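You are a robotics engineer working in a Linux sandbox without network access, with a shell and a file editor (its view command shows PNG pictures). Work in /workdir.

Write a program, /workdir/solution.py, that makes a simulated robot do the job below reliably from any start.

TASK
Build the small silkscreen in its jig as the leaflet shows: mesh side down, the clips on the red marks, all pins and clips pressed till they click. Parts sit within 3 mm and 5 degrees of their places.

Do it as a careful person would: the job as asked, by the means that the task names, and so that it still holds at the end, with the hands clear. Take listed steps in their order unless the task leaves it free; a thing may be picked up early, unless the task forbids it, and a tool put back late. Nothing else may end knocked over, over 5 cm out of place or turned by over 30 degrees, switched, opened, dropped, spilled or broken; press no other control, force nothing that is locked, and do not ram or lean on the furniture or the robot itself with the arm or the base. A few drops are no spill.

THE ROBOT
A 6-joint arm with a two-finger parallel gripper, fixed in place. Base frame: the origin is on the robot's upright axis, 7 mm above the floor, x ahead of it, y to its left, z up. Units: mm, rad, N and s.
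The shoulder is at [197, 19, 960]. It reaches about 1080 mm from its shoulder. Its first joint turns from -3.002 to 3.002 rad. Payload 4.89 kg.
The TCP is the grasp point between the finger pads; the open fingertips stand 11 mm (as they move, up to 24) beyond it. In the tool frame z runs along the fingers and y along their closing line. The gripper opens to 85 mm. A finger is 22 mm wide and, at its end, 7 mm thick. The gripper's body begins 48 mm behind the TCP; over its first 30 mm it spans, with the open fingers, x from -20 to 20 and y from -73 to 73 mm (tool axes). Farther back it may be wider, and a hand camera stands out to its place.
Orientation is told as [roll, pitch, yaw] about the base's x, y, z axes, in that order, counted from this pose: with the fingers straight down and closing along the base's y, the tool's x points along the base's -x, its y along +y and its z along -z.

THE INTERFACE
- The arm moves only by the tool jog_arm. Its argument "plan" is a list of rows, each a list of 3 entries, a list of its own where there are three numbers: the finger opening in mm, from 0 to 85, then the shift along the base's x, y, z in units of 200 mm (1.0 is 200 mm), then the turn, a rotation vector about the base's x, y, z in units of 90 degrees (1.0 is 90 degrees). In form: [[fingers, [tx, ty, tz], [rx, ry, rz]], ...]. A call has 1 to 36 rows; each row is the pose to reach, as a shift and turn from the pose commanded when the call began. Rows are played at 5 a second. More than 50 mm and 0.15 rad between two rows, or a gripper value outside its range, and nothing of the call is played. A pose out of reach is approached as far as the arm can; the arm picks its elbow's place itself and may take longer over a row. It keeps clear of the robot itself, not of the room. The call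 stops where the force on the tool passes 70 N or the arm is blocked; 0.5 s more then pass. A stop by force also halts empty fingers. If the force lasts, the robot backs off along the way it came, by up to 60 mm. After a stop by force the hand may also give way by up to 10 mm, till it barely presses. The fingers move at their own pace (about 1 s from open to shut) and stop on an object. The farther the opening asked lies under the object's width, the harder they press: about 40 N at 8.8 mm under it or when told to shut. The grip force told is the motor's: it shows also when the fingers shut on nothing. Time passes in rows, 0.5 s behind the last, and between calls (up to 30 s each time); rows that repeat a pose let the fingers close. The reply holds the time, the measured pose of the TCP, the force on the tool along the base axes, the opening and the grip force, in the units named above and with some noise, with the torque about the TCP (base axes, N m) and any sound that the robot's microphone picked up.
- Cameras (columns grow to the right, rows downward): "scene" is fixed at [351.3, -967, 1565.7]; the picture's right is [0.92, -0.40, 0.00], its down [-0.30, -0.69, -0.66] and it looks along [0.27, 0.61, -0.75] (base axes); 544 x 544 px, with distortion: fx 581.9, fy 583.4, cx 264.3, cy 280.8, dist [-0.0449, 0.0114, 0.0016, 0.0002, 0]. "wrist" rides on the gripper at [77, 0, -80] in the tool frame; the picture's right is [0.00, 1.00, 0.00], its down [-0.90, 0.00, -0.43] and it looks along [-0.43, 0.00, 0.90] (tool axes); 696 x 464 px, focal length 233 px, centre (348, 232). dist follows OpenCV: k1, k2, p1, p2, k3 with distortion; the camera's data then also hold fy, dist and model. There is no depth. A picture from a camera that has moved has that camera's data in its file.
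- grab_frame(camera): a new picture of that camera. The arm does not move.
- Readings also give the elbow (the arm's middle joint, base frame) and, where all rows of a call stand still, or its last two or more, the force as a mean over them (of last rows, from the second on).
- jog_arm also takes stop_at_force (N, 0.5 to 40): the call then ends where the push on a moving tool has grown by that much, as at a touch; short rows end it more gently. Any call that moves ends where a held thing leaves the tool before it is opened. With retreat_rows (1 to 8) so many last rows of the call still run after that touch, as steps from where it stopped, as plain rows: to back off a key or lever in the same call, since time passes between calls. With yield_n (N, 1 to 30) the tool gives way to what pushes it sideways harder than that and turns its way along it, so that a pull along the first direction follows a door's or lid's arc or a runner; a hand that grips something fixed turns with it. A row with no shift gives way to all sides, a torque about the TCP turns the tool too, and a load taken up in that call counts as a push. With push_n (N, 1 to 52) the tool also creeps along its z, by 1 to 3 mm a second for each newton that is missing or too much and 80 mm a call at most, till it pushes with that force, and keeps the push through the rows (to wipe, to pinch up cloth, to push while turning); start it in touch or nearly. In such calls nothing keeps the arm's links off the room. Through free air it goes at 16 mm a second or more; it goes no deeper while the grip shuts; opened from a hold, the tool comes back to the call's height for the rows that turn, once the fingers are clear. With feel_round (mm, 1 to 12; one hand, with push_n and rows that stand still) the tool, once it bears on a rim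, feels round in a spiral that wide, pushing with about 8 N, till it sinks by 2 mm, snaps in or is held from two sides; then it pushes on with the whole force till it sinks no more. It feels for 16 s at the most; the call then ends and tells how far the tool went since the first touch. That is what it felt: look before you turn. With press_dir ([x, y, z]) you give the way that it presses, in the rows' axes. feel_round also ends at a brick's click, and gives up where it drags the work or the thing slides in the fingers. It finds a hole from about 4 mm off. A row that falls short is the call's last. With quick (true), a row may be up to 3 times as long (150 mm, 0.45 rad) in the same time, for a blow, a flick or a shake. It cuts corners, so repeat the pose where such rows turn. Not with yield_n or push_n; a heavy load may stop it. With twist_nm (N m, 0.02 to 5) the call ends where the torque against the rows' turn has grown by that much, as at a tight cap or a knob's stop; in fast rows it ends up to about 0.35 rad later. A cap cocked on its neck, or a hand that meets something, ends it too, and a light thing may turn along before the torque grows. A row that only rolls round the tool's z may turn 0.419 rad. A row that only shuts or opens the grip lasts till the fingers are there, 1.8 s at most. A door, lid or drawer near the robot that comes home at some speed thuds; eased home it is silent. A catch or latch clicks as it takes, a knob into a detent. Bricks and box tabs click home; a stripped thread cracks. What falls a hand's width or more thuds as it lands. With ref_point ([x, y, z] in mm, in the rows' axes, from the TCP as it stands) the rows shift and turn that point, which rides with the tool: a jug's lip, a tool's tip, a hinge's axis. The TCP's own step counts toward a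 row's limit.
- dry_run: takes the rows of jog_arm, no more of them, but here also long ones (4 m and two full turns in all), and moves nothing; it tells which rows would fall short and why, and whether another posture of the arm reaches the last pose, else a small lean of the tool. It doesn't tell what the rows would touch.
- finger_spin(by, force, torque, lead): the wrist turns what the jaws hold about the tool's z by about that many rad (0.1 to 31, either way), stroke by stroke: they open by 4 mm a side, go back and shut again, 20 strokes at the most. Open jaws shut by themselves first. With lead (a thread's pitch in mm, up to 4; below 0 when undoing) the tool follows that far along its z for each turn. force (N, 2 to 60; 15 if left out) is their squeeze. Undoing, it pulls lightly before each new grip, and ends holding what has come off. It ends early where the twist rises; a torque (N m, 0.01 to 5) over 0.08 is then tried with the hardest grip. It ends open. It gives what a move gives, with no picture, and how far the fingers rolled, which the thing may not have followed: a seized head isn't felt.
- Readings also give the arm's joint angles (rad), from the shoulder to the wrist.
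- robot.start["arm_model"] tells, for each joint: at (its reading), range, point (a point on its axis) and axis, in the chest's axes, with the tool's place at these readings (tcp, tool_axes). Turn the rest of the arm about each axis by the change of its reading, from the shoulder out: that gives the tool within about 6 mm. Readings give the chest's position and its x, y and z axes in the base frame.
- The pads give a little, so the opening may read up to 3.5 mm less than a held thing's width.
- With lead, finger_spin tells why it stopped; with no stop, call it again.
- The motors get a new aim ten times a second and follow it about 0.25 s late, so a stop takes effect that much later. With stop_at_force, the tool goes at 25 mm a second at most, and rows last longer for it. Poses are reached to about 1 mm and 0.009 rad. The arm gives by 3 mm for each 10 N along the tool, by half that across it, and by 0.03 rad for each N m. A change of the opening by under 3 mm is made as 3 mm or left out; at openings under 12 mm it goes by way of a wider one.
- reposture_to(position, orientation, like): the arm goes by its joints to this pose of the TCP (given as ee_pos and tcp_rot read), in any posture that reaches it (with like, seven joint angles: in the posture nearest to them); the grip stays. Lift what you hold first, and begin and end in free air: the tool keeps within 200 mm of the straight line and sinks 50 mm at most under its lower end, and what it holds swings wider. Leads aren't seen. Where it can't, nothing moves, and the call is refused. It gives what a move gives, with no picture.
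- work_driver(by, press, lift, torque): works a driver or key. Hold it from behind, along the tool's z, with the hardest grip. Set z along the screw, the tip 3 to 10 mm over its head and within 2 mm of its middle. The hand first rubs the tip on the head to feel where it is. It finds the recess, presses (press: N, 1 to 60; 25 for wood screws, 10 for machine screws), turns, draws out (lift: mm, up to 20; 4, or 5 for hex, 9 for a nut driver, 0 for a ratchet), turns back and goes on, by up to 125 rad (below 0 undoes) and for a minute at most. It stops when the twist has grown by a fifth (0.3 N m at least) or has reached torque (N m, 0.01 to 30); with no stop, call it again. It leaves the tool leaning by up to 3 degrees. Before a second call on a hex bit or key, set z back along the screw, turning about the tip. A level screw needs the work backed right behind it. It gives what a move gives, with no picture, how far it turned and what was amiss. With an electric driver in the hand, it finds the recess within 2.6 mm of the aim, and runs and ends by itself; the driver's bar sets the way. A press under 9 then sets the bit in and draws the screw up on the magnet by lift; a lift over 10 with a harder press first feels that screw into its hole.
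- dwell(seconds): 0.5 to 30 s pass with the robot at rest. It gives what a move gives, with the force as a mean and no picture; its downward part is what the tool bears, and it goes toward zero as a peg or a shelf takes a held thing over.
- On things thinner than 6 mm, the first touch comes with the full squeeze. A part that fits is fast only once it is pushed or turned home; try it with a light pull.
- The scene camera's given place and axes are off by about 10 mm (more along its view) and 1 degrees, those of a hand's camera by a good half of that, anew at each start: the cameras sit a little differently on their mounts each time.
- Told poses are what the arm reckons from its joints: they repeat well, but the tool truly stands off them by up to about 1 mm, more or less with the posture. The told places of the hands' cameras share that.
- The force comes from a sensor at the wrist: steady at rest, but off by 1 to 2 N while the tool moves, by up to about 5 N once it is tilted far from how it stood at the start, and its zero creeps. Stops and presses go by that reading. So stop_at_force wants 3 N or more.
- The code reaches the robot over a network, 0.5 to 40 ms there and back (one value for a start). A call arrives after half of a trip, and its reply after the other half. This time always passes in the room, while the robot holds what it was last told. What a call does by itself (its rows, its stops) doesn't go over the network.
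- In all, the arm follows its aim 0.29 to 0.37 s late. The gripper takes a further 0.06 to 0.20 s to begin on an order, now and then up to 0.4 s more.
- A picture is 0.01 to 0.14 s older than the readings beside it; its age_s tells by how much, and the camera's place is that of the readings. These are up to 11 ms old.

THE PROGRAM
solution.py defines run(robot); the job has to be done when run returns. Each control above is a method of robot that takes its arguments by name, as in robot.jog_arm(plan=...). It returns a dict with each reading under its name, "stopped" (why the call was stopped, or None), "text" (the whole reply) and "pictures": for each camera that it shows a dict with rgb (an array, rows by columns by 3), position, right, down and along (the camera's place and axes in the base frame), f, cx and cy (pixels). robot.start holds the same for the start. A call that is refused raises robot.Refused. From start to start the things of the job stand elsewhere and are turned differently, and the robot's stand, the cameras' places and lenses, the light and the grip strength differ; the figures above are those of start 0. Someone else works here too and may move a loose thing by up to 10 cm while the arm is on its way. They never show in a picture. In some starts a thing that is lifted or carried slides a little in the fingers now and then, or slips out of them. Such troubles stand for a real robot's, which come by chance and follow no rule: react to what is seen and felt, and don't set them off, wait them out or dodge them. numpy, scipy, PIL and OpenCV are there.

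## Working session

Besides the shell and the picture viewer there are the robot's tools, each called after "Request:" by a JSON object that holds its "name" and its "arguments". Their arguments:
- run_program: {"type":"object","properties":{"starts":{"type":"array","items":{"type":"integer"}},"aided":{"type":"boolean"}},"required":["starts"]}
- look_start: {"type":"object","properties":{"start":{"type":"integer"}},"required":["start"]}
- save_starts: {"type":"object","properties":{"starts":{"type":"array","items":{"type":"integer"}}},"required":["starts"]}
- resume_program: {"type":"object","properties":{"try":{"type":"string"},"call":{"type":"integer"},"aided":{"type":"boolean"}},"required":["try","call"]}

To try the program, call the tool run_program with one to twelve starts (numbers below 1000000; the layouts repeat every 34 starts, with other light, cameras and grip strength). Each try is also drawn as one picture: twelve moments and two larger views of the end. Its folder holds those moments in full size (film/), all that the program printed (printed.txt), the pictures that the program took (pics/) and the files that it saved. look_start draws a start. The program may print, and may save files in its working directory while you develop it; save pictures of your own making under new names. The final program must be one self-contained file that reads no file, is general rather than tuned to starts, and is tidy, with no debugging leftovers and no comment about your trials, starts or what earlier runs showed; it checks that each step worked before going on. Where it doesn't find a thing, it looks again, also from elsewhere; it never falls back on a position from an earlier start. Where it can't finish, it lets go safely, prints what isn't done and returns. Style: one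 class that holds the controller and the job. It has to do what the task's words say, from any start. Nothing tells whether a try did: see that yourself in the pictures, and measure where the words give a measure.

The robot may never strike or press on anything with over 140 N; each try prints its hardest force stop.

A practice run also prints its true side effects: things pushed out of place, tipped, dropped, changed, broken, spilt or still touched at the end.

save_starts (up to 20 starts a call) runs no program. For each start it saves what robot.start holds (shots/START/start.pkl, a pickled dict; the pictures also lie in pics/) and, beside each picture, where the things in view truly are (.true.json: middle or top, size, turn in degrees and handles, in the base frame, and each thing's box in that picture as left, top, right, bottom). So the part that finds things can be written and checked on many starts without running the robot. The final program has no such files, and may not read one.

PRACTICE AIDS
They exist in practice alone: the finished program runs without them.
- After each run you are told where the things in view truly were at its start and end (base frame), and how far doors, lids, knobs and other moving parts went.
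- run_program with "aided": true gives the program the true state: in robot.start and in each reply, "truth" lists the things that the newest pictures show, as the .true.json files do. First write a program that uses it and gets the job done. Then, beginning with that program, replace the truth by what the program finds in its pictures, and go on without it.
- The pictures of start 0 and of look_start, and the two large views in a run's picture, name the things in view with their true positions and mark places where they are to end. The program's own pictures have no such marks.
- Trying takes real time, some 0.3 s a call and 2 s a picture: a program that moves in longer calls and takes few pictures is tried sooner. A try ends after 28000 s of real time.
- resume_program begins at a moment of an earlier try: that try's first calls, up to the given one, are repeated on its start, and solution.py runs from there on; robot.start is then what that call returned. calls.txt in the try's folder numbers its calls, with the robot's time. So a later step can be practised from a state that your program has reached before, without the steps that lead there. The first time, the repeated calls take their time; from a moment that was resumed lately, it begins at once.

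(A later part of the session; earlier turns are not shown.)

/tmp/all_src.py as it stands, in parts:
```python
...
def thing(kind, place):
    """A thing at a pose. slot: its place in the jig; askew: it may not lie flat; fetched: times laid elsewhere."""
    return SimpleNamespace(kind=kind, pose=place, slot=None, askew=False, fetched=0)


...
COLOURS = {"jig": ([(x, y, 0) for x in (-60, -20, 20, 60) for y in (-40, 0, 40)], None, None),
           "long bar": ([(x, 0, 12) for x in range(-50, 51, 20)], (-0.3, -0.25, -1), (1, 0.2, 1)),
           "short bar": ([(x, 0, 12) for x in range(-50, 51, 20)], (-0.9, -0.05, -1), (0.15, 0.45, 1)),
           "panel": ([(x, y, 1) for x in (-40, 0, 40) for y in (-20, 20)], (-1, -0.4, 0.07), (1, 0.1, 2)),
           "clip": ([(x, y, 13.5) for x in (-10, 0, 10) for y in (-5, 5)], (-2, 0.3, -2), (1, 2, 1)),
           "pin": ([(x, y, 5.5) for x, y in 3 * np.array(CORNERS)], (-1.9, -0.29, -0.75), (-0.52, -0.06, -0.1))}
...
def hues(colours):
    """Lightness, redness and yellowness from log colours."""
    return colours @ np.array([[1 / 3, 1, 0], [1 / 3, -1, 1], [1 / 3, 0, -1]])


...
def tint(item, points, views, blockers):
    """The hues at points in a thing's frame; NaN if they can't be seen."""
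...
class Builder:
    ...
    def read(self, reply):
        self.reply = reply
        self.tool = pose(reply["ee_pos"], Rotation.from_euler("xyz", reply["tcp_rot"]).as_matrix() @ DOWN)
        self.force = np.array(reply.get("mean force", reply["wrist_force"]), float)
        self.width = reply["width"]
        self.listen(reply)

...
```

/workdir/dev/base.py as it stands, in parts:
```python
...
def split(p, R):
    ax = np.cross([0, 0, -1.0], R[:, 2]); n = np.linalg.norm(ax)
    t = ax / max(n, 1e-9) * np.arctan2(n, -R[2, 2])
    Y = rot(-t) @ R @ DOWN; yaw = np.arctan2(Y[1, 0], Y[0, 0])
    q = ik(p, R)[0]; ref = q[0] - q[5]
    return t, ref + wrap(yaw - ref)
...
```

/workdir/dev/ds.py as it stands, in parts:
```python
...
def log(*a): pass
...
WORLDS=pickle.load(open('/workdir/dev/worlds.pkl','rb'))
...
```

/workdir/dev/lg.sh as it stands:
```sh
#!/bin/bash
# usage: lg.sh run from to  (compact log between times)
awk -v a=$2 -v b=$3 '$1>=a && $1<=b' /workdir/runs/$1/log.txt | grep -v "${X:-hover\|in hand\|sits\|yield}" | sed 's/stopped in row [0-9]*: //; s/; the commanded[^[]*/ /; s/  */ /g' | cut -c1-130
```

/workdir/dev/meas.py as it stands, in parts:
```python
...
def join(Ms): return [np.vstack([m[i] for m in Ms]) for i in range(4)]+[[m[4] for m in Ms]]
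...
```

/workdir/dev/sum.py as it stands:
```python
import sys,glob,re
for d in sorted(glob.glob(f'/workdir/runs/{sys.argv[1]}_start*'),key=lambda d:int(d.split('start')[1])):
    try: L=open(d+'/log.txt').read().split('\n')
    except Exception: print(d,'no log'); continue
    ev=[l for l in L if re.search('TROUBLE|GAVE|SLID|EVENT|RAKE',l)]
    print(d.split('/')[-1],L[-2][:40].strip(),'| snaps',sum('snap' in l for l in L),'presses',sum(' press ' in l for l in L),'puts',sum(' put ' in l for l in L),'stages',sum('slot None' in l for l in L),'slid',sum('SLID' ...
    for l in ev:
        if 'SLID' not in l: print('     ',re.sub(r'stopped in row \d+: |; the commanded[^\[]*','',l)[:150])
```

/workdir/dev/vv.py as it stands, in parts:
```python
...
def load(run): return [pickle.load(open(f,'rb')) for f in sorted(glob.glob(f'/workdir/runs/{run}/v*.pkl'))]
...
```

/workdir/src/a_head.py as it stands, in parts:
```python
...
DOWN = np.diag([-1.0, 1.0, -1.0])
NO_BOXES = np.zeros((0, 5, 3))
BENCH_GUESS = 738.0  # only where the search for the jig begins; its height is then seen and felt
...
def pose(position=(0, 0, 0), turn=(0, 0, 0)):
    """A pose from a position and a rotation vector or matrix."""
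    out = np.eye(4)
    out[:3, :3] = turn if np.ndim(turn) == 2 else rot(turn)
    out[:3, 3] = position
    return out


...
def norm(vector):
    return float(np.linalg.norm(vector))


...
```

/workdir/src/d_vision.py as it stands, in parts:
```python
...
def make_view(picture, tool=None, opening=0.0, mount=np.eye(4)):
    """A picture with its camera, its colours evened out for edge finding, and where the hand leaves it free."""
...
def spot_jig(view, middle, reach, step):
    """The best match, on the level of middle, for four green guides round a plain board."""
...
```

Request:
{"name": "save_starts", "arguments": {"starts": [300,301,302,303,304,305,306,307,308,309,310,311,312,313,314,315,316,317,318,319]}}

```text
shots/300: start.pkl, pics/000_scene.true.json, pics/000_wrist.true.json
shots/301: start.pkl, pics/000_scene.true.json, pics/000_wrist.true.json
shots/302: start.pkl, pics/000_scene.true.json, pics/000_wrist.true.json
shots/303: start.pkl, pics/000_scene.true.json, pics/000_wrist.true.json
shots/304: start.pkl, pics/000_scene.true.json, pics/000_wrist.true.json
shots/305: start.pkl, pics/000_scene.true.json, pics/000_wrist.true.json
shots/306: start.pkl, pics/000_scene.true.json, pics/000_wrist.true.json
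shots/307: start.pkl, pics/000_scene.true.json, pics/000_wrist.true.json
shots/308: start.pkl, pics/000_scene.true.json, pics/000_wrist.true.json
shots/309: start.pkl, pics/000_scene.true.json, pics/000_wrist.true.json
shots/310: start.pkl, pics/000_scene.true.json, pics/000_wrist.true.json
shots/311: start.pkl, pics/000_scene.true.json, pics/000_wrist.true.json
shots/312: start.pkl, pics/000_scene.true.json, pics/000_wrist.true.json
shots/313: start.pkl, pics/000_scene.true.json, pics/000_wrist.true.json
shots/314: start.pkl, pics/000_scene.true.json, pics/000_wrist.true.json
shots/315: start.pkl, pics/000_scene.true.json, pics/000_wrist.true.json
shots/316: start.pkl, pics/000_scene.true.json, pics/000_wrist.true.json
shots/317: start.pkl, pics/000_scene.true.json, pics/000_wrist.true.json
shots/318: start.pkl, pics/000_scene.true.json, pics/000_wrist.true.json
shots/319: start.pkl, pics/000_scene.true.json, pics/000_wrist.true.json
```

Request:
{"name": "save_starts", "arguments": {"starts": [320,321,322,323,324,325,326,327,328,329,330,331,332,333,334,335,336,337,338,178]}}

```text
shots/320: start.pkl, pics/000_scene.true.json, pics/000_wrist.true.json
shots/321: start.pkl, pics/000_scene.true.json, pics/000_wrist.true.json
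shots/322: start.pkl, pics/000_scene.true.json, pics/000_wrist.true.json
shots/323: start.pkl, pics/000_scene.true.json, pics/000_wrist.true.json
shots/324: start.pkl, pics/000_scene.true.json, pics/000_wrist.true.json
shots/325: start.pkl, pics/000_scene.true.json, pics/000_wrist.true.json
shots/326: start.pkl, pics/000_scene.true.json, pics/000_wrist.true.json
shots/327: start.pkl, pics/000_scene.true.json, pics/000_wrist.true.json
shots/328: start.pkl, pics/000_scene.true.json, pics/000_wrist.true.json
shots/329: start.pkl, pics/000_scene.true.json, pics/000_wrist.true.json
shots/330: start.pkl, pics/000_scene.true.json, pics/000_wrist.true.json
shots/331: start.pkl, pics/000_scene.true.json, pics/000_wrist.true.json
shots/332: start.pkl, pics/000_scene.true.json, pics/000_wrist.true.json
shots/333: start.pkl, pics/000_scene.true.json, pics/000_wrist.true.json
shots/334: start.pkl, pics/000_scene.true.json, pics/000_wrist.true.json
shots/335: start.pkl, pics/000_scene.true.json, pics/000_wrist.true.json
shots/336: start.pkl, pics/000_scene.true.json, pics/000_wrist.true.json
shots/337: start.pkl, pics/000_scene.true.json, pics/000_wrist.true.json
shots/338: start.pkl, pics/000_scene.true.json, pics/000_wrist.true.json
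shots/178: start.pkl, pics/000_scene.true.json, pics/000_wrist.true.json
```

```bash
cd /workdir && cat > dev/t54.py <<'EOF'
# camera extremes of saved starts, and the scene camera's jig spotting there
exec(open('/workdir/dev/ds.py').read())
def grad(t): return np.sqrt((cv2.Sobel(t,-1,1,0,scale=.125)**2+cv2.Sobel(t,-1,0,1,scale=.125)**2).sum(axis=2))
def job(s):
    st=pickle.load(open(f'/workdir/shots/{s}/start.pkl','rb')); sc=make_view(st['pictures']['scene'])
    tool=pose(st['ee_pos'],Rotation.from_euler('xyz',st['tcp_rot']).as_matrix()@DOWN); v=make_view(st['pictures']['wrist'],tool,85)
    score,place=spot_jig(sc,(BENCH_GUESS+15)*Z,1100,4.0); off=norm((place[:3,3]-WORLDS[s%34][0][:3,3])[:2])
    g=grad(v.tones); G=grad(cv2.GaussianBlur(v.tones,(0,0),2.0))+1e-6; f=v.free>0
    r=np.median((cv2.dilate(g,np.ones((3,3)))/G)[f&(G>np.percentile(G[f],97))])
    J=thing('jig',place); board=tint(J,COLOURS['jig'][0],[sc],NO_BOXES); mat=tint(J,[(x,y,-9) for x in (-280,-200,200,280) for y in (-200,-140,-60)],[sc],NO_BOXES)
    return s,score,off,2/np.sqrt(max(r*r-1,.01)),np.percentile(g[f],25),np.median(v.rgb[f]),*(board-mat),*hues(np.median(np.log(v.rgb[f]+5),axis=0))[1:]
with Pool(2) as p: A=np.array(p.map(job,[178]+list(range(200,339))))
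pickle.dump(A,open('/workdir/dev/extremes.pkl','wb')); print(A[0].round(2))
for i,nm in enumerate('score off blur noise level b-light b-red b-yellow red yellow'.split(),1):
    o=A[np.argsort(A[:,i])]; f=lambda R:' '.join('%d:%.2f'%(r[0],r[i]) for r in R); print(nm,f(o[:3]),'| %.2f |'%np.median(A[:,i]),f(o[-4:]))
EOF
time python dev/t54.py
```

```text
[178.     0.25  20.16   1.07   0.14 106.18   0.37   0.01   0.39   0.04   0.2 ]
score 223:0.19 325:0.20 329:0.20 | 0.29 | 219:0.38 331:0.38 259:0.40 209:0.42
off 335:0.73 296:1.36 218:1.69 | 20.33 | 300:46.90 332:48.94 238:50.91 245:60.01
blur 275:0.74 330:0.77 210:0.77 | 0.94 | 208:1.28 333:1.28 243:1.29 212:1.29
noise 214:0.06 221:0.06 317:0.06 | 0.10 | 293:0.15 288:0.15 226:0.15 307:0.15
level 228:57.44 318:65.92 244:68.94 | 90.17 | 316:124.41 299:126.97 201:127.21 204:130.89
b-light 231:0.13 313:0.15 277:0.15 | 0.38 | 224:0.64 248:0.66 220:0.66 253:0.74
b-red 290:-0.18 334:-0.11 223:-0.09 | 0.16 | 281:0.28 305:0.29 209:0.29 302:0.29
b-yellow 276:-0.02 238:-0.01 253:0.04 | 0.26 | 272:0.45 251:0.45 306:0.48 334:0.51
red 321:-0.16 301:-0.11 277:-0.08 | 0.04 | 241:0.17 322:0.19 273:0.19 295:0.22
yellow 336:-0.01 338:0.01 211:0.01 | 0.14 | 238:0.24 335:0.25 289:0.31 310:0.41
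real	5m24.957s
user	9m44.212s
sys	0m3.514s
```

Request:
{"name": "run_program", "arguments": {"starts": [178,212,243,307,228,231,253,290,334,276,310,295], "aided": true}}

```text
start 178: the program ran to its end; ended at 774 s after 448 calls; force stops 0; side effects: none; picture: runs/048_start178/film.png
truly, at the start (base frame, mm): long frame bar middle [714.0, -173.0, 742.0], turned 16.0 degrees; short frame bar middle [453.0, -278.0, 742.0], turned 85.0 degrees; long frame bar middle [697.0, -241.0, 742.0], turned 4.0 degrees; short frame bar middle [547.0, -256.0, 742.0], turned -73.0 degrees; yellow mesh panel middle [687.0, -674.0, 742.0], turned 4.0 degrees; corner pin middle [529.0, -689.0, 739.0], turned -72.0 degrees; corner pin middle [488.0, -535.0, 740.0], turned 152.0 degrees; corner pin middle [582.0, -550.0, 743.0], turned 162.0 degrees; corner pin middle [554.0, -498.0, 739.0], turned 37.0 degrees; red frame clip middle [509.0, -743.0, 740.0], turned 15.0 degrees; red frame clip middle [612.0, -778.0, 740.0], turned -103.0 degrees; red frame clip middle [490.0, -631.0, 740.0], turned -105.0 degrees; red frame clip middle [632.0, -333.0, 740.0], turned 145.0 degrees; green pilot lens middle [608.0, 85.0, 758.0], turned -87.0 degrees; brass thumb nut middle [538.0, 50.0, 740.0], turned -87.0 degrees; framed glass middle [752.0, -15.0, 738.0], turned 3.0 degrees
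truly, at the end (base frame, mm): long frame bar middle [612.0, -479.0, 751.0], turned -87.0 degrees; short frame bar middle [686.0, -569.0, 751.0], turned 3.0 degrees; long frame bar middle [750.0, -471.0, 751.0], turned -87.0 degrees; short frame bar middle [676.0, -381.0, 751.0], turned 3.0 degrees; yellow mesh panel middle [680.0, -474.0, 751.0], turned 93.0 degrees; corner pin middle [755.0, -565.0, 758.0], turned -146.0 degrees; corner pin middle [744.0, -377.0, 758.0], turned 68.0 degrees; corner pin middle [617.0, -573.0, 758.0], turned -105.0 degrees; corner pin middle [607.0, -385.0, 758.0], turned 135.0 degrees; red frame clip middle [612.0, -438.0, 757.0], turned -86.0 degrees; red frame clip middle [617.0, -518.0, 757.0], turned -87.0 degrees; red frame clip middle [748.0, -511.0, 757.0], turned -87.0 degrees; red frame clip middle [743.0, -431.0, 757.0], turned 93.0 degrees; silkscreen leaflet middle [971.0, -443.0, 865.0], turned -77.0 degrees; worn rubber middle [712.0, -865.0, 737.0], turned 3.0 degrees
The silkscreen is built.

start 212: the program ran to its end; ended at 1138 s after 646 calls; force stops 0; side effects: none; picture: runs/048_start212/film.png
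truly, at the start (base frame, mm): long frame bar middle [714.0, -173.0, 742.0], turned 16.0 degrees; short frame bar middle [453.0, -278.0, 742.0], turned 85.0 degrees; long frame bar middle [697.0, -241.0, 742.0], turned 4.0 degrees; short frame bar middle [547.0, -256.0, 742.0], turned -73.0 degrees; yellow mesh panel middle [687.0, -674.0, 742.0], turned 4.0 degrees; corner pin middle [529.0, -689.0, 739.0], turned -72.0 degrees; corner pin middle [488.0, -535.0, 740.0], turned 152.0 degrees; corner pin middle [582.0, -550.0, 743.0], turned 162.0 degrees; corner pin middle [554.0, -498.0, 739.0], turned 37.0 degrees; red frame clip middle [509.0, -743.0, 740.0], turned 15.0 degrees; red frame clip middle [612.0, -778.0, 740.0], turned -103.0 degrees; red frame clip middle [490.0, -631.0, 740.0], turned -105.0 degrees; red frame clip middle [632.0, -333.0, 740.0], turned 145.0 degrees
truly, at the end (base frame, mm): long frame bar middle [612.0, -479.0, 751.0], turned -87.0 degrees; short frame bar middle [686.0, -569.0, 751.0], turned 3.0 degrees; long frame bar middle [750.0, -471.0, 751.0], turned -87.0 degrees; short frame bar middle [677.0, -381.0, 751.0], turned 3.0 degrees; yellow mesh panel middle [681.0, -475.0, 751.0], turned 94.0 degrees; corner pin middle [618.0, -573.0, 758.0], turned -172.0 degrees; corner pin middle [745.0, -377.0, 758.0], turned 54.0 degrees; corner pin middle [607.0, -385.0, 758.0], turned 166.0 degrees; corner pin middle [756.0, -565.0, 758.0], turned 169.0 degrees; red frame clip middle [744.0, -431.0, 757.0], turned 94.0 degrees; red frame clip middle [749.0, -511.0, 757.0], turned -87.0 degrees; red frame clip middle [618.0, -519.0, 757.0], turned -87.0 degrees; red frame clip middle [613.0, -439.0, 757.0], turned -86.0 degrees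; silkscreen leaflet middle [971.0, -443.0, 865.0], turned -77.0 degrees; worn rubber middle [712.0, -865.0, 737.0], turned 3.0 degrees
The silkscreen is built.

start 243: the program ran to its end; ended at 712 s after 381 calls; force stops 0; side effects: none; picture: runs/048_start243/film.png
truly, at the start (base frame, mm): long frame bar middle [227.0, 584.0, 749.0], turned -81.0 degrees; short frame bar middle [150.0, 408.0, 749.0], turned -14.0 degrees; long frame bar middle [95.0, 578.0, 749.0], turned -84.0 degrees; short frame bar middle [152.0, 597.0, 749.0], turned -87.0 degrees; yellow mesh panel middle [593.0, 648.0, 749.0], turned 99.0 degrees; corner pin middle [298.0, 493.0, 746.0], turned 14.0 degrees; corner pin middle [648.0, 511.0, 746.0], turned -33.0 degrees; corner pin middle [514.0, 420.0, 746.0], turned -1.0 degrees; corner pin middle [452.0, 408.0, 746.0], turned 148.0 degrees; red frame clip middle [545.0, 492.0, 747.0], turned 176.0 degrees; red frame clip middle [280.0, 401.0, 747.0], turned -156.0 degrees; red frame clip middle [711.0, 609.0, 747.0], turned -118.0 degrees; red frame clip middle [609.0, 426.0, 747.0], turned -89.0 degrees
truly, at the end (base frame, mm): long frame bar middle [407.0, 549.0, 758.0], turned -173.0 degrees; short frame bar middle [305.0, 605.0, 758.0], turned -83.0 degrees; long frame bar middle [390.0, 686.0, 758.0], turned -173.0 degrees; short frame bar middle [492.0, 629.0, 758.0], turned -83.0 degrees; yellow mesh panel middle [398.0, 617.0, 758.0], turned -173.0 degrees; corner pin middle [500.0, 561.0, 764.0], turned -44.0 degrees; corner pin middle [296.0, 674.0, 764.0], turned 143.0 degrees; corner pin middle [483.0, 697.0, 764.0], turned -144.0 degrees; corner pin middle [314.0, 537.0,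 764.0], turned -132.0 degrees; red frame clip middle [350.0, 677.0, 764.0], turned -172.0 degrees; red frame clip middle [367.0, 546.0, 764.0], turned -173.0 degrees; red frame clip middle [446.0, 557.0, 764.0], turned -173.0 degrees; red frame clip middle [429.0, 687.0, 764.0], turned -172.0 degrees; silkscreen leaflet middle [480.0, 862.0, 872.0], turned 13.0 degrees
The silkscreen is built.

start 307: the program ran to its end; ended at 643 s after 374 calls; force stops 0; side effects: none; picture: runs/048_start307/film.png
truly, at the start (base frame, mm): long frame bar middle [343.0, 587.0, 749.0], turned 81.0 degrees; short frame bar middle [283.0, 359.0, 749.0], turned 179.0 degrees; long frame bar middle [514.0, 694.0, 749.0], turned -176.0 degrees; short frame bar middle [234.0, 479.0, 749.0], turned 88.0 degrees; yellow mesh panel middle [721.0, 597.0, 749.0], turned 87.0 degrees; corner pin middle [701.0, 428.0, 746.0], turned -120.0 degrees; corner pin middle [748.0, 421.0, 747.0], turned -123.0 degrees; corner pin middle [323.0, 441.0, 746.0], turned 69.0 degrees; corner pin middle [603.0, 382.0, 747.0], turned -147.0 degrees; red frame clip middle [825.0, 434.0, 747.0], turned -22.0 degrees; red frame clip middle [827.0, 649.0, 747.0], turned 22.0 degrees; red frame clip middle [646.0, 440.0, 747.0], turned 136.0 degrees; red frame clip middle [409.0, 368.0, 747.0], turned -164.0 degrees
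truly, at the end (base frame, mm): long frame bar middle [513.0, 514.0, 758.0], turned 2.0 degrees; short frame bar middle [416.0, 579.0, 758.0], turned 93.0 degrees; long frame bar middle [507.0, 652.0, 758.0], turned -178.0 degrees; short frame bar middle [604.0, 587.0, 758.0], turned 93.0 degrees; yellow mesh panel middle [509.0, 582.0, 758.0], turned -178.0 degrees; corner pin middle [601.0, 655.0, 765.0], turned -132.0 degrees; corner pin middle [413.0, 648.0, 765.0], turned 128.0 degrees; corner pin middle [607.0, 518.0, 765.0], turned -85.0 degrees; corner pin middle [419.0, 510.0, 765.0], turned -121.0 degrees; red frame clip middle [547.0, 649.0, 764.0], turned 3.0 degrees; red frame clip middle [472.0, 515.0, 764.0], turned 2.0 degrees; red frame clip middle [552.0, 518.0, 764.0], turned -178.0 degrees; red frame clip middle [467.0, 646.0, 764.0], turned -177.0 degrees; silkscreen leaflet middle [571.0, 839.0, 872.0], turned 5.0 degrees; framed glass middle [51.0, 659.0, 745.0], turned 92.0 degrees
The silkscreen is built.

start 228: the program ran to its end; ended at 687 s after 377 calls; force stops 0; side effects: none; picture: runs/048_start228/film.png
truly, at the start (base frame, mm): long frame bar middle [220.0, 593.0, 758.0], turned 103.0 degrees; short frame bar middle [115.0, 345.0, 758.0], turned 35.0 degrees; long frame bar middle [157.0, 595.0, 758.0], turned -81.0 degrees; short frame bar middle [174.0, 441.0, 758.0], turned 1.0 degrees; yellow mesh panel middle [598.0, 636.0, 758.0], turned 91.0 degrees; corner pin middle [610.0, 513.0, 755.0], turned 29.0 degrees; corner pin middle [486.0, 382.0, 756.0], turned -50.0 degrees; corner pin middle [564.0, 432.0, 755.0], turned 0.0 degrees; corner pin middle [625.0, 409.0, 755.0], turned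 146.0 degrees; red frame clip middle [670.0, 500.0, 756.0], turned 52.0 degrees; red frame clip middle [524.0, 493.0, 756.0], turned 96.0 degrees; red frame clip middle [406.0, 390.0, 756.0], turned 54.0 degrees; red frame clip middle [685.0, 409.0, 756.0], turned 178.0 degrees; brass thumb nut middle [-130.0, 435.0, 756.0], turned 6.0 degrees; green pilot lens middle [-168.0, 504.0, 774.0], turned 6.0 degrees; brass thumb nut middle [-186.0, 430.0, 756.0], turned 6.0 degrees
truly, at the end (base frame, mm): long frame bar middle [382.0, 670.0, 767.0], turned 6.0 degrees; short frame bar middle [482.0, 611.0, 767.0], turned -85.0 degrees; long frame bar middle [395.0, 533.0, 767.0], turned -174.0 degrees; short frame bar middle [295.0, 592.0, 767.0], turned -84.0 degrees; yellow mesh panel middle [388.0, 601.0, 767.0], turned 6.0 degrees; corner pin middle [475.0, 680.0, 774.0], turned -172.0 degrees; corner pin middle [301.0, 524.0, 774.0], turned -122.0 degrees; corner pin middle [288.0, 661.0, 774.0], turned 141.0 degrees; corner pin middle [488.0, 542.0, 774.0], turned -43.0 degrees; red frame clip middle [421.0, 670.0, 773.0], turned 6.0 degrees; red frame clip middle [434.0, 540.0, 773.0], turned -174.0 degrees; red frame clip middle [341.0, 662.0, 773.0], turned 6.0 degrees; red frame clip middle [355.0, 532.0, 773.0], turned -174.0 degrees; silkscreen leaflet middle [479.0, 876.0, 881.0], turned -8.0 degrees; worn rubber middle [777.0, 650.0, 753.0], turned 96.0 degrees
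The silkscreen is built.

start 231: the program ran to its end; ended at 985 s after 551 calls; force stops 0; side effects: none; picture: runs/048_start231/film.png
truly, at the start (base frame, mm): long frame bar middle [697.0, -241.0, 751.0], turned -1.0 degrees; short frame bar middle [468.0, -195.0, 751.0], turned -84.0 degrees; long frame bar middle [685.0, -198.0, 751.0], turned 3.0 degrees; short frame bar middle [552.0, -104.0, 751.0], turned 130.0 degrees; yellow mesh panel middle [714.0, -660.0, 751.0], turned 0.0 degrees; corner pin middle [530.0, -619.0, 747.0], turned 142.0 degrees; corner pin middle [707.0, -288.0, 752.0], turned 81.0 degrees; corner pin middle [801.0, -593.0, 749.0], turned -84.0 degrees; corner pin middle [476.0, -665.0, 747.0], turned -154.0 degrees; red frame clip middle [488.0, -562.0, 748.0], turned 28.0 degrees; red frame clip middle [474.0, -455.0, 748.0], turned 175.0 degrees; red frame clip middle [554.0, -708.0, 748.0], turned -175.0 degrees; red frame clip middle [451.0, -321.0, 748.0], turned 80.0 degrees
truly, at the end (base frame, mm): long frame bar middle [619.0, -418.0, 760.0], turned -87.0 degrees; short frame bar middle [684.0, -321.0, 760.0], turned 2.0 degrees; long frame bar middle [757.0, -412.0, 760.0], turned -88.0 degrees; short frame bar middle [693.0, -509.0, 760.0], turned -177.0 degrees; yellow mesh panel middle [689.0, -416.0, 760.0], turned -88.0 degrees; corner pin middle [615.0, -324.0, 766.0], turned 172.0 degrees; corner pin middle [624.0, -512.0, 766.0], turned -141.0 degrees; corner pin middle [761.0, -506.0, 766.0], turned -87.0 degrees; corner pin middle [753.0, -318.0, 766.0], turned 47.0 degrees; red frame clip middle [625.0, -458.0, 765.0], turned 92.0 degrees; red frame clip middle [621.0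, -378.0, 765.0], turned -88.0 degrees; red frame clip middle [756.0, -453.0, 765.0], turned -87.0 degrees; red frame clip middle [753.0, -373.0, 765.0], turned 92.0 degrees; silkscreen leaflet middle [968.0, -398.0, 873.0], turned -96.0 degrees
The silkscreen is built.

start 253: the program ran to its end; ended at 869 s after 503 calls; force stops 0; side effects: none; picture: runs/048_start253/film.png
truly, at the start (base frame, mm): long frame bar middle [624.0, -213.0, 756.0], turned 1.0 degrees; short frame bar middle [429.0, -267.0, 756.0], turned -82.0 degrees; long frame bar middle [650.0, -257.0, 756.0], turned 0.0 degrees; short frame bar middle [492.0, -278.0, 756.0], turned -90.0 degrees; yellow mesh panel middle [583.0, -715.0, 756.0], turned -3.0 degrees; corner pin middle [650.0, -308.0, 752.0], turned 87.0 degrees; corner pin middle [607.0, -361.0, 756.0], turned 107.0 degrees; corner pin middle [760.0, -507.0, 754.0], turned 160.0 degrees; corner pin middle [489.0, -445.0, 752.0], turned -103.0 degrees; red frame clip middle [397.0, -474.0, 753.0], turned -119.0 degrees; red frame clip middle [418.0, -709.0, 753.0], turned -59.0 degrees; red frame clip middle [446.0, -619.0, 753.0], turned 143.0 degrees; red frame clip middle [502.0, -500.0, 753.0], turned 91.0 degrees; brass thumb nut middle [493.0, 40.0, 753.0], turned -88.0 degrees; green pilot lens middle [564.0, 73.0, 771.0], turned -88.0 degrees; brass thumb nut middle [492.0, 96.0, 753.0], turned -88.0 degrees
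truly, at the end (base frame, mm): long frame bar middle [693.0, -486.0, 765.0], turned -88.0 degrees; short frame bar middle [622.0, -394.0, 765.0], turned 2.0 degrees; long frame bar middle [555.0, -490.0, 765.0], turned -88.0 degrees; short frame bar middle [627.0, -582.0, 765.0], turned -178.0 degrees; yellow mesh panel middle [623.0, -487.0, 765.0], turned 92.0 degrees; corner pin middle [552.0, -396.0, 771.0], turned 159.0 degrees; corner pin middle [696.0, -580.0, 771.0], turned 29.0 degrees; corner pin middle [690.0, -392.0, 771.0], turned -19.0 degrees; corner pin middle [558.0, -584.0, 771.0], turned -151.0 degrees; red frame clip middle [557.0, -449.0, 770.0], turned -88.0 degrees; red frame clip middle [688.0, -445.0, 770.0], turned -88.0 degrees; red frame clip middle [559.0, -529.0, 770.0], turned 92.0 degrees; red frame clip middle [690.0, -525.0, 770.0], turned -88.0 degrees; silkscreen leaflet middle [870.0, -520.0, 878.0], turned -85.0 degrees; framed glass middle [706.0, -31.0, 752.0], turned 2.0 degrees
The silkscreen is built.

start 290: the program ran to its end; ended at 860 s after 478 calls; force stops 0; side effects: none; picture: runs/048_start290/film.png
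truly, at the start (base frame, mm): long frame bar middle [674.0, -391.0, 749.0], turned -5.0 degrees; short frame bar middle [477.0, -271.0, 749.0], turned -79.0 degrees; long frame bar middle [797.0, -269.0, 749.0], turned 25.0 degrees; short frame bar middle [543.0, -338.0, 749.0], turned -92.0 degrees; yellow mesh panel middle [641.0, -797.0, 749.0], turned 64.0 degrees; corner pin middle [627.0, -288.0, 746.0], turned -55.0 degrees; corner pin middle [504.0, -711.0, 747.0], turned 176.0 degrees; corner pin middle [770.0, -617.0, 750.0], turned -16.0 degrees; corner pin middle [460.0, -410.0, 746.0], turned -55.0 degrees; red frame clip middle [550.0, -572.0, 747.0], turned -170.0 degrees; red frame clip middle [475.0, -827.0, 747.0], turned -91.0 degrees; red frame clip middle [547.0, -652.0, 747.0], turned 96.0 degrees; red frame clip middle [447.0, -720.0, 747.0], turned 38.0 degrees; brass thumb nut middle [589.0, -14.0, 747.0], turned -94.0 degrees; brass thumb nut middle [592.0, 42.0, 747.0], turned -94.0 degrees; green pilot lens middle [663.0, 12.0, 765.0], turned -94.0 degrees
truly, at the end (base frame, mm): long frame bar middle [740.0, -557.0, 758.0], turned -93.0 degrees; short frame bar middle [676.0, -459.0, 758.0], turned -3.0 degrees; long frame bar middle [602.0, -549.0, 758.0], turned -93.0 degrees; short frame bar middle [665.0, -647.0, 758.0], turned -4.0 degrees; yellow mesh panel middle [670.0, -553.0, 758.0], turned 86.0 degrees; corner pin middle [608.0, -455.0, 765.0], turned 150.0 degrees; corner pin middle [596.0, -642.0, 765.0], turned -129.0 degrees; corner pin middle [734.0, -651.0, 765.0], turned -117.0 degrees; corner pin middle [745.0, -463.0, 765.0], turned 40.0 degrees; red frame clip middle [733.0, -597.0, 764.0], turned -94.0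 degrees; red frame clip middle [602.0, -589.0, 764.0], turned -93.0 degrees; red frame clip middle [607.0, -509.0, 764.0], turned 86.0 degrees; red frame clip middle [738.0, -517.0, 764.0], turned -94.0 degrees; silkscreen leaflet middle [915.0, -592.0, 872.0], turned -92.0 degrees; worn rubber middle [657.0, -943.0, 744.0], turned -4.0 degrees
The silkscreen is built.

start 334: the program ran to its end; ended at 829 s after 468 calls; force stops 0; side effects: none; picture: runs/048_start334/film.png
truly, at the start (base frame, mm): long frame bar middle [625.0, -402.0, 745.0], turned -5.0 degrees; short frame bar middle [443.0, -330.0, 745.0], turned 87.0 degrees; long frame bar middle [646.0, -273.0, 745.0], turned -162.0 degrees; short frame bar middle [491.0, -326.0, 745.0], turned -89.0 degrees; yellow mesh panel middle [667.0, -756.0, 745.0], turned 8.0 degrees; corner pin middle [515.0, -635.0, 742.0], turned 24.0 degrees; corner pin middle [514.0, -459.0, 743.0], turned 133.0 degrees; corner pin middle [497.0, -686.0, 742.0], turned -32.0 degrees; corner pin middle [499.0, -747.0, 742.0], turned 135.0 degrees; red frame clip middle [419.0, -677.0, 743.0], turned 102.0 degrees; red frame clip middle [408.0, -495.0, 743.0], turned 96.0 degrees; red frame clip middle [621.0, -880.0, 743.0], turned -100.0 degrees; red frame clip middle [421.0, -771.0, 743.0], turned -7.0 degrees
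truly, at the end (base frame, mm): long frame bar middle [699.0, -557.0, 754.0], turned -91.0 degrees; short frame bar middle [632.0, -462.0, 754.0], turned -1.0 degrees; long frame bar middle [561.0, -555.0, 754.0], turned 89.0 degrees; short frame bar middle [628.0, -650.0, 754.0], turned -1.0 degrees; yellow mesh panel middle [630.0, -555.0, 754.0], turned -91.0 degrees; corner pin middle [559.0, -649.0, 761.0], turned -135.0 degrees; corner pin middle [697.0, -651.0, 761.0], turned 141.0 degrees; corner pin middle [563.0, -461.0, 761.0], turned 135.0 degrees; corner pin middle [700.0, -463.0, 761.0], turned 71.0 degrees; red frame clip middle [563.0, -594.0, 760.0], turned 89.0 degrees; red frame clip middle [696.0, -516.0, 760.0], turned 88.0 degrees; red frame clip middle [565.0, -514.0, 760.0], turned -91.0 degrees; red frame clip middle [695.0, -596.0, 760.0], turned -91.0 degrees; silkscreen leaflet middle [902.0, -503.0, 868.0], turned -83.0 degrees
The silkscreen is built.

start 276: the program ran to its end; ended at 729 s after 397 calls; force stops 1, the hardest at 70 N; side effects: none; picture: runs/048_start276/film.png
truly, at the start (base frame, mm): long frame bar middle [617.0, -370.0, 741.0], turned 7.0 degrees; short frame bar middle [413.0, -337.0, 741.0], turned -82.0 degrees; long frame bar middle [628.0, -310.0, 741.0], turned 5.0 degrees; short frame bar middle [463.0, -300.0, 741.0], turned -76.0 degrees; yellow mesh panel middle [690.0, -747.0, 742.0], turned 3.0 degrees; corner pin middle [489.0, -648.0, 738.0], turned -156.0 degrees; corner pin middle [636.0, -221.0, 739.0], turned 101.0 degrees; corner pin middle [544.0, -595.0, 743.0], turned 157.0 degrees; corner pin middle [390.0, -491.0, 738.0], turned -146.0 degrees; red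 frame clip middle [440.0, -676.0, 739.0], turned 79.0 degrees; red frame clip middle [549.0, -750.0, 739.0], turned 143.0 degrees; red frame clip middle [500.0, -695.0, 739.0], turned 145.0 degrees; red frame clip middle [562.0, -858.0, 739.0], turned -86.0 degrees
truly, at the end (base frame, mm): long frame bar middle [706.0, -511.0, 751.0], turned -85.0 degrees; short frame bar middle [629.0, -423.0, 750.0], turned 5.0 degrees; long frame bar middle [569.0, -522.0, 751.0], turned -85.0 degrees; short frame bar middle [646.0, -610.0, 750.0], turned 5.0 degrees; yellow mesh panel middle [637.0, -516.0, 751.0], turned -85.0 degrees; corner pin middle [560.0, -429.0, 757.0], turned 139.0 degrees; corner pin middle [577.0, -616.0, 757.0], turned -122.0 degrees; corner pin middle [714.0, -604.0, 757.0], turned 176.0 degrees; corner pin middle [698.0, -417.0, 757.0], turned 50.0 degrees; red frame clip middle [706.0, -550.0, 756.0], turned 96.0 degrees; red frame clip middle [568.0, -482.0, 756.0], turned 95.0 degrees; red frame clip middle [576.0, -562.0, 756.0], turned 95.0 degrees; red frame clip middle [699.0, -470.0, 756.0], turned -85.0 degrees; silkscreen leaflet middle [894.0, -442.0, 864.0], turned -91.0 degrees; worn rubber middle [682.0, -905.0, 736.0], turned 5.0 degrees
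The silkscreen is built.

start 310: the program ran to its end; ended at 707 s after 402 calls; force stops 0; side effects: none; picture: runs/048_start310/film.png
truly, at the start (base frame, mm): long frame bar middle [617.0, -370.0, 741.0], turned 7.0 degrees; short frame bar middle [413.0, -337.0, 741.0], turned -82.0 degrees; long frame bar middle [628.0, -310.0, 741.0], turned 5.0 degrees; short frame bar middle [463.0, -300.0, 741.0], turned -76.0 degrees; yellow mesh panel middle [690.0, -747.0, 742.0], turned 3.0 degrees; corner pin middle [489.0, -648.0, 738.0], turned -156.0 degrees; corner pin middle [637.0, -221.0, 739.0], turned 101.0 degrees; corner pin middle [544.0, -595.0, 743.0], turned 157.0 degrees; corner pin middle [390.0, -491.0, 738.0], turned -146.0 degrees; red frame clip middle [440.0, -676.0, 739.0], turned 79.0 degrees; red frame clip middle [549.0, -750.0, 739.0], turned 143.0 degrees; red frame clip middle [500.0, -695.0, 739.0], turned 145.0 degrees; red frame clip middle [562.0, -858.0, 739.0], turned -86.0 degrees; framed glass middle [692.0, -55.0, 737.0], turned 5.0 degrees; silkscreen leaflet middle [894.0, -442.0, 864.0], turned -91.0 degrees; brass thumb nut middle [476.0, 3.0, 739.0], turned -85.0 degrees
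truly, at the end (base frame, mm): long frame bar middle [706.0, -510.0, 751.0], turned -85.0 degrees; short frame bar middle [630.0, -423.0, 750.0], turned 5.0 degrees; long frame bar middle [569.0, -522.0, 751.0], turned -85.0 degrees; short frame bar middle [645.0, -610.0, 750.0], turned 5.0 degrees; yellow mesh panel middle [637.0, -516.0, 751.0], turned 95.0 degrees; corner pin middle [560.0, -429.0, 757.0], turned 142.0 degrees; corner pin middle [698.0, -416.0, 757.0], turned 67.0 degrees; corner pin middle [714.0, -604.0, 757.0], turned 134.0 degrees; corner pin middle [577.0, -616.0, 757.0], turned -130.0 degrees; red frame clip middle [575.0, -562.0, 756.0], turned 95.0 degrees; red frame clip middle [706.0, -551.0, 756.0], turned 95.0 degrees; red frame clip middle [568.0, -482.0, 756.0], turned 95.0 degrees; red frame clip middle [699.0, -471.0, 756.0], turned -85.0 degrees; silkscreen leaflet middle [894.0, -442.0, 864.0], turned -91.0 degrees; worn rubber middle [682.0, -905.0, 736.0], turned 5.0 degrees
The silkscreen is built.

start 295: the program ran to its end; ended at 842 s after 483 calls; force stops 1, the hardest at 70 N; side effects: none; picture: runs/048_start295/film.png
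truly, at the start (base frame, mm): long frame bar middle [291.0, 571.0, 747.0], turned 90.0 degrees; short frame bar middle [224.0, 385.0, 747.0], turned 4.0 degrees; long frame bar middle [242.0, 533.0, 747.0], turned 85.0 degrees; short frame bar middle [185.0, 566.0, 747.0], turned 91.0 degrees; yellow mesh panel middle [650.0, 605.0, 747.0], turned 87.0 degrees; corner pin middle [322.0, 523.0, 744.0], turned 156.0 degrees; corner pin middle [448.0, 368.0, 745.0], turned 143.0 degrees; corner pin middle [368.0, 674.0, 744.0], turned -35.0 degrees; corner pin middle [346.0, 411.0, 744.0], turned -111.0 degrees; red frame clip middle [713.0, 464.0, 745.0], turned 136.0 degrees; red frame clip middle [746.0, 534.0, 745.0], turned -156.0 degrees; red frame clip middle [598.0, 481.0, 745.0], turned 27.0 degrees; red frame clip middle [673.0, 354.0, 745.0], turned -45.0 degrees; silkscreen leaflet middle [417.0, 849.0, 870.0], turned -3.0 degrees; framed glass middle [0.0, 657.0, 743.0], turned 90.0 degrees
truly, at the end (base frame, mm): long frame bar middle [456.0, 635.0, 756.0], turned 0.0 degrees; short frame bar middle [362.0, 565.0, 756.0], turned 91.0 degrees; long frame bar middle [457.0, 497.0, 756.0], turned 0.0 degrees; short frame bar middle [550.0, 567.0, 756.0], turned 90.0 degrees; yellow mesh panel middle [456.0, 565.0, 756.0], turned 0.0 degrees; corner pin middle [550.0, 636.0, 763.0], turned 12.0 degrees; corner pin middle [363.0, 496.0, 763.0], turned -126.0 degrees; corner pin middle [362.0, 634.0, 763.0], turned 104.0 degrees; corner pin middle [551.0, 498.0, 763.0], turned -61.0 degrees; red frame clip middle [496.0, 500.0, 762.0], turned 180.0 degrees; red frame clip middle [416.0, 499.0, 762.0], turned -180.0 degrees; red frame clip middle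 [496.0, 631.0, 762.0], turned 0.0 degrees; red frame clip middle [416.0, 631.0, 762.0], turned 0.0 degrees; silkscreen leaflet middle [417.0, 849.0, 870.0], turned -3.0 degrees; framed glass middle [0.0, 657.0, 743.0], turned 90.0 degrees
The silkscreen is built.
```

```bash
cd /workdir; python dev/sum.py 048 2>&1 | cut -c1-170; for d in runs/048_*; do grep -m1 found $d/log.txt | cut -c1-140; done
```

```text
048_start178 774 DONE | snaps 8 presses 8 puts 17 stages 4 slid 0
048_start212 1138 DONE | snaps 8 presses 8 puts 22 stages 4 slid 0
       129 TROUBLE stopped on the way the held thing left the tool[-221.74   18.1    71.72]
       219 TROUBLE stopped on the way the held thing left the tool[-185.73    7.88   74.02]
       410 TROUBLE stopped on the way the held thing left the tool[ 143.99 -128.6    82.42]
048_start228 687 DONE | snaps 8 presses 8 puts 13 stages 0 slid 0
048_start231 985 DONE | snaps 8 presses 8 puts 20 stages 3 slid 0
       252 TROUBLE the fingers missed a pin None [176.34 113.51  24.62]
       633   RAKE False [-12.68   6.15   0.82] [ 1.2 -0.3  0.3] the force on the tool changed by as much as was asked
       658   RAKE False [-41.73  17.11  -0.23] [ 2.1 -0.3  0.9] None
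048_start243 712 DONE | snaps 8 presses 8 puts 13 stages 0 slid 0
048_start253 869 DONE | snaps 8 presses 8 puts 17 stages 5 slid 0
       293 TROUBLE the fingers missed a pin None [-138.81   -9.99   31.02]
048_start276 729 DONE | snaps 9 presses 8 puts 14 stages 1 slid 0
       284   EVENT the force on the tool passed its limit at 70 N (the readings are from af heard: snap [ 0.  -0.2  2.1]
048_start290 860 DONE | snaps 8 presses 8 puts 16 stages 3 slid 1
       435 TROUBLE a pin isn't where it was None [71.66 98.35 62.42]
048_start295 842 DONE | snaps 9 presses 8 puts 17 stages 4 slid 0
       124 TROUBLE a long bar was moved None [-214.82  -30.7    59.32]
       448   EVENT the force on the tool passed its limit at 70 N (the readings are from af heard: snap [ 0.2 -0.1  1.5]
048_start307 643 DONE | snaps 8 presses 8 puts 13 stages 0 slid 1
048_start310 707 DONE | snaps 8 presses 9 puts 17 stages 0 slid 0
048_start334 828 DONE | snaps 8 presses 8 puts 16 stages 3 slid 0
        84 TROUBLE a long bar was moved None [-154.23   -8.14   59.92]
  56 found pa 0.87 lo 0.82 lo 0.80 sh 0.89 sh 0.88 cl 0.73 cl 0.73 cl 0.72 cl 0.70 pi 0.62 pi 0.54 pi 0.49 pi 0.45 missing [] 5 15
  58 found pa 0.87 lo 0.79 lo 0.78 sh 0.87 sh 0.83 cl 0.76 cl 0.75 cl 0.73 cl 0.63 pi 0.58 pi 0.52 pi 0.49 pi 0.42 missing [] 5 15
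  59 found pa 0.87 lo 0.84 lo 0.82 sh 0.87 sh 0.82 cl 0.70 cl 0.70 cl 0.67 cl 0.65 pi 0.57 pi 0.54 pi 0.54 pi 0.50 missing [] 5 15
  60 found pa 0.87 lo 0.87 lo 0.85 sh 0.86 sh 0.85 cl 0.71 cl 0.71 cl 0.63 cl 0.62 pi 0.65 pi 0.55 pi 0.55 pi 0.43 missing [] 5 15
  59 found pa 0.86 lo 0.82 lo 0.82 sh 0.82 sh 0.78 cl 0.76 cl 0.74 cl 0.67 cl 0.60 pi 0.52 pi 0.49 pi 0.47 pi 0.46 missing [] 5 15
  58 found pa 0.89 lo 0.87 lo 0.82 sh 0.77 sh 0.75 cl 0.73 cl 0.66 cl 0.60 cl 0.52 pi 0.67 pi 0.65 pi 0.61 pi 0.53 missing [] 5 15
  59 found pa 0.89 lo 0.90 lo 0.87 sh 0.89 sh 0.87 cl 0.70 cl 0.69 cl 0.68 cl 0.67 pi 0.67 pi 0.62 pi 0.58 pi 0.35 missing [] 5 15
  57 found pa 0.88 lo 0.89 lo 0.86 sh 0.87 sh 0.85 cl 0.72 cl 0.69 cl 0.67 cl 0.63 pi 0.60 pi 0.60 pi 0.57 pi 0.41 missing [] 5 15
  60 found pa 0.90 lo 0.92 lo 0.88 sh 0.90 sh 0.79 cl 0.74 cl 0.70 cl 0.68 cl 0.59 pi 0.79 pi 0.63 pi 0.55 pi 0.45 missing [] 5 15
  57 found pa 0.88 lo 0.86 lo 0.85 sh 0.87 sh 0.81 cl 0.73 cl 0.71 cl 0.70 cl 0.58 pi 0.74 pi 0.71 pi 0.66 pi 0.65 missing [] 5 15
  58 found pa 0.90 lo 0.93 lo 0.90 sh 0.88 sh 0.82 cl 0.73 cl 0.71 cl 0.70 cl 0.69 pi 0.63 pi 0.49 pi 0.49 pi 0.43 missing [] 5 15
  58 found pa 0.89 lo 0.86 lo 0.78 sh 0.84 sh 0.83 cl 0.75 cl 0.73 cl 0.67 cl 0.66 pi 0.68 pi 0.62 pi 0.59 pi 0.46 missing [] 5 15
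```

```bash
cd /workdir && dev/lg.sh 048_start231 225 260 | cut -c1-170; echo; dev/lg.sh 048_start231 600 740 | cut -c1-170; echo; dev/lg.sh 048_start253 265 300 | cut -c1-170; echo; dev/lg.sh 048_start290 420 560 | cut -c1-170; echo;  dev/lg.sh 048_start276 265 290 | cut -c1-170;  dev/lg.sh 048_start295 430 452 | cut -c1-170
```

```text
 233 inspect pin [40, 41] merit 0.47 tilt 101.9 [183.15 101.3 0.52] T [-0.3 -0.1 -1.6] tilt 91/102
 233 round merit 0.46 tilt 102.2 [183.12 101.33 0.78] T [-0.3 -0.1 -1.9] tilt 91/102
 233 way cost 7.6 slot None lean 16/12 cam low 25 25 ROUGH
 250 shut short 0.4 0.0 36.9
 252 TROUBLE the fingers missed a pin None [176.34 113.51 24.62]

 610 press 26 N touch 11.8 end [-0.96 -0.47 -0.1 ] [-5.66 -5.39] lean 0.0 snap
 620 inspect pin [95, 96] merit 0.52 tilt 77.5 [185.02 101.86 -1.81] T [0. 0.1 0.2] tilt 76/77
 630 touch False [0.42 0.55 0.32] [1.5 0. 0.2]
 633 RAKE False [-12.68 6.15 0.82] [ 1.2 -0.3 0.3] the force on the tool changed by as much as was asked 
 643 inspect pin [97, 98] merit 0.65 tilt 77.9 [181.97 93.84 -1.67] T [-0.7 1. 0. ] tilt 76/78
 653 touch False [ 0.17 -0.29 -0.42] [1.7 0.3 0.3]
 658 RAKE False [-41.73 17.11 -0.23] [ 2.1 -0.3 0.9] None
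 668 inspect pin [99, 100] merit 0.01 tilt 91.3 [165.54 60.31 -1.24] T [11.4 6.4 0.8] tilt 92/91
 668 round merit 0.57 tilt 91.2 [160.26 73.11 -0.96] T [-1.2 1. 0.5] tilt 92/91
 668 way cost 6.5 slot None lean 8/11 cam high 46 46 ROUGH
 688 shut short -0.8 29.6 46.6
 696 put (0, 0) short 0.6 [ 0.8 -0.5 1.2]
 705 inspect pin [102, 103] merit 0.31 tilt 77.9 [-266.29 -44.98 -1.65] T [-1.1 2.7 1. ] tilt 76/78
 705 round merit 0.63 tilt 77.1 [-270.17 -46.4 -1.44] T [ 0.2 -0.2 0.8] tilt 76/77
 705 way cost 2.9 slot 0 lean 48/28 cam high 32 32
 726 shut short 0.4 15.5 46.6
 739 put (0, 0) short 0.1 [1.9 1. 3.4]

 269 press 16 N touch 5.8 end [-0.32 0.73 -0.2 ] [0.38 0.97] lean 0.0 snap
 277 inspect pin [44, 45] merit 0.64 tilt 104.0 [-129.19 -10.43 1.94] T [ 0.6 0.5 -1.3] tilt 104/104
 277 way cost 8.5 slot None lean 16/36 cam low 32 32 ROUGH
 291 shut short 0.2 0.0 34.0
 293 TROUBLE the fingers missed a pin None [-138.81 -9.99 31.02]

 425 press 21 N touch 6.9 end [ 0.1 0.72 -0.7 ] [0.83 2.95] lean 0.0 snap
 435 inspect pin [56, 57] merit 0.01 tilt 101.5 [ 59.39 112.06 5.21] T [ 20.7 -15.1 -7.4] tilt 76/102
 435 round merit 0.34 tilt 74.8 [ 71.86 135.27 -1.62] T [-1.8 -1.5 1.1] tilt 76/75
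 435 TROUBLE a pin isn't where it was None [71.66 98.35 62.42]
 487 hole 0 [73, 74] merit 0.06 [-1.08 -0.05 13.35 0.05 -0.01]
 487 found pa 0.90 cl 0.71 cl 0.71 cl 0.70 cl 0.65 pi 0.42 missing [] 58 72
 498 inspect pin [75, 76] merit 0.73 tilt 76.1 [ 74.78 133.02 -1.04] T [0. 0.3 0.4] tilt 76/76
 498 way cost 8.5 slot None lean 16/16 cam high 34 34 ROUGH
 508 shut short 0.5 15.5 44.7
 517 put (0, 0) short 0.8 [-0.1 0.4 4.5]
 529 inspect pin [78, 79] merit 0.78 tilt 76.9 [-221.86 -119.9 -1.19] T [ 0.2 -0. 0.5] tilt 76/77
 529 way cost 2.9 slot 0 lean 48/28 cam high 32 32
 543 shut short -0.1 15.5 44.9
 559 put (0, 0) short -1.1 [-0.8 2. 7.7]

 270 put (0, 0) short 1.5 [ 2. -2.4 1.5]
 284 EVENT the force on the tool passed its limit at 70 N (the readings are from af heard: snap [ 0. -0.2 2.1]
 284 press 2 N touch 6.7 end [-0.73 0.83 0. ] [0.45 0.08] lean 0.0 snap
 434 put (0, 0) short 0.1 [ 1. -1.2 4.7]
 448 EVENT the force on the tool passed its limit at 70 N (the readings are from af heard: snap [ 0.2 -0.1 1.5]
 448 press 1 N touch 6.1 end [-0.53 -0.53 -0.3 ] [ 0.33 -0.18] lean 0.0 snap
```

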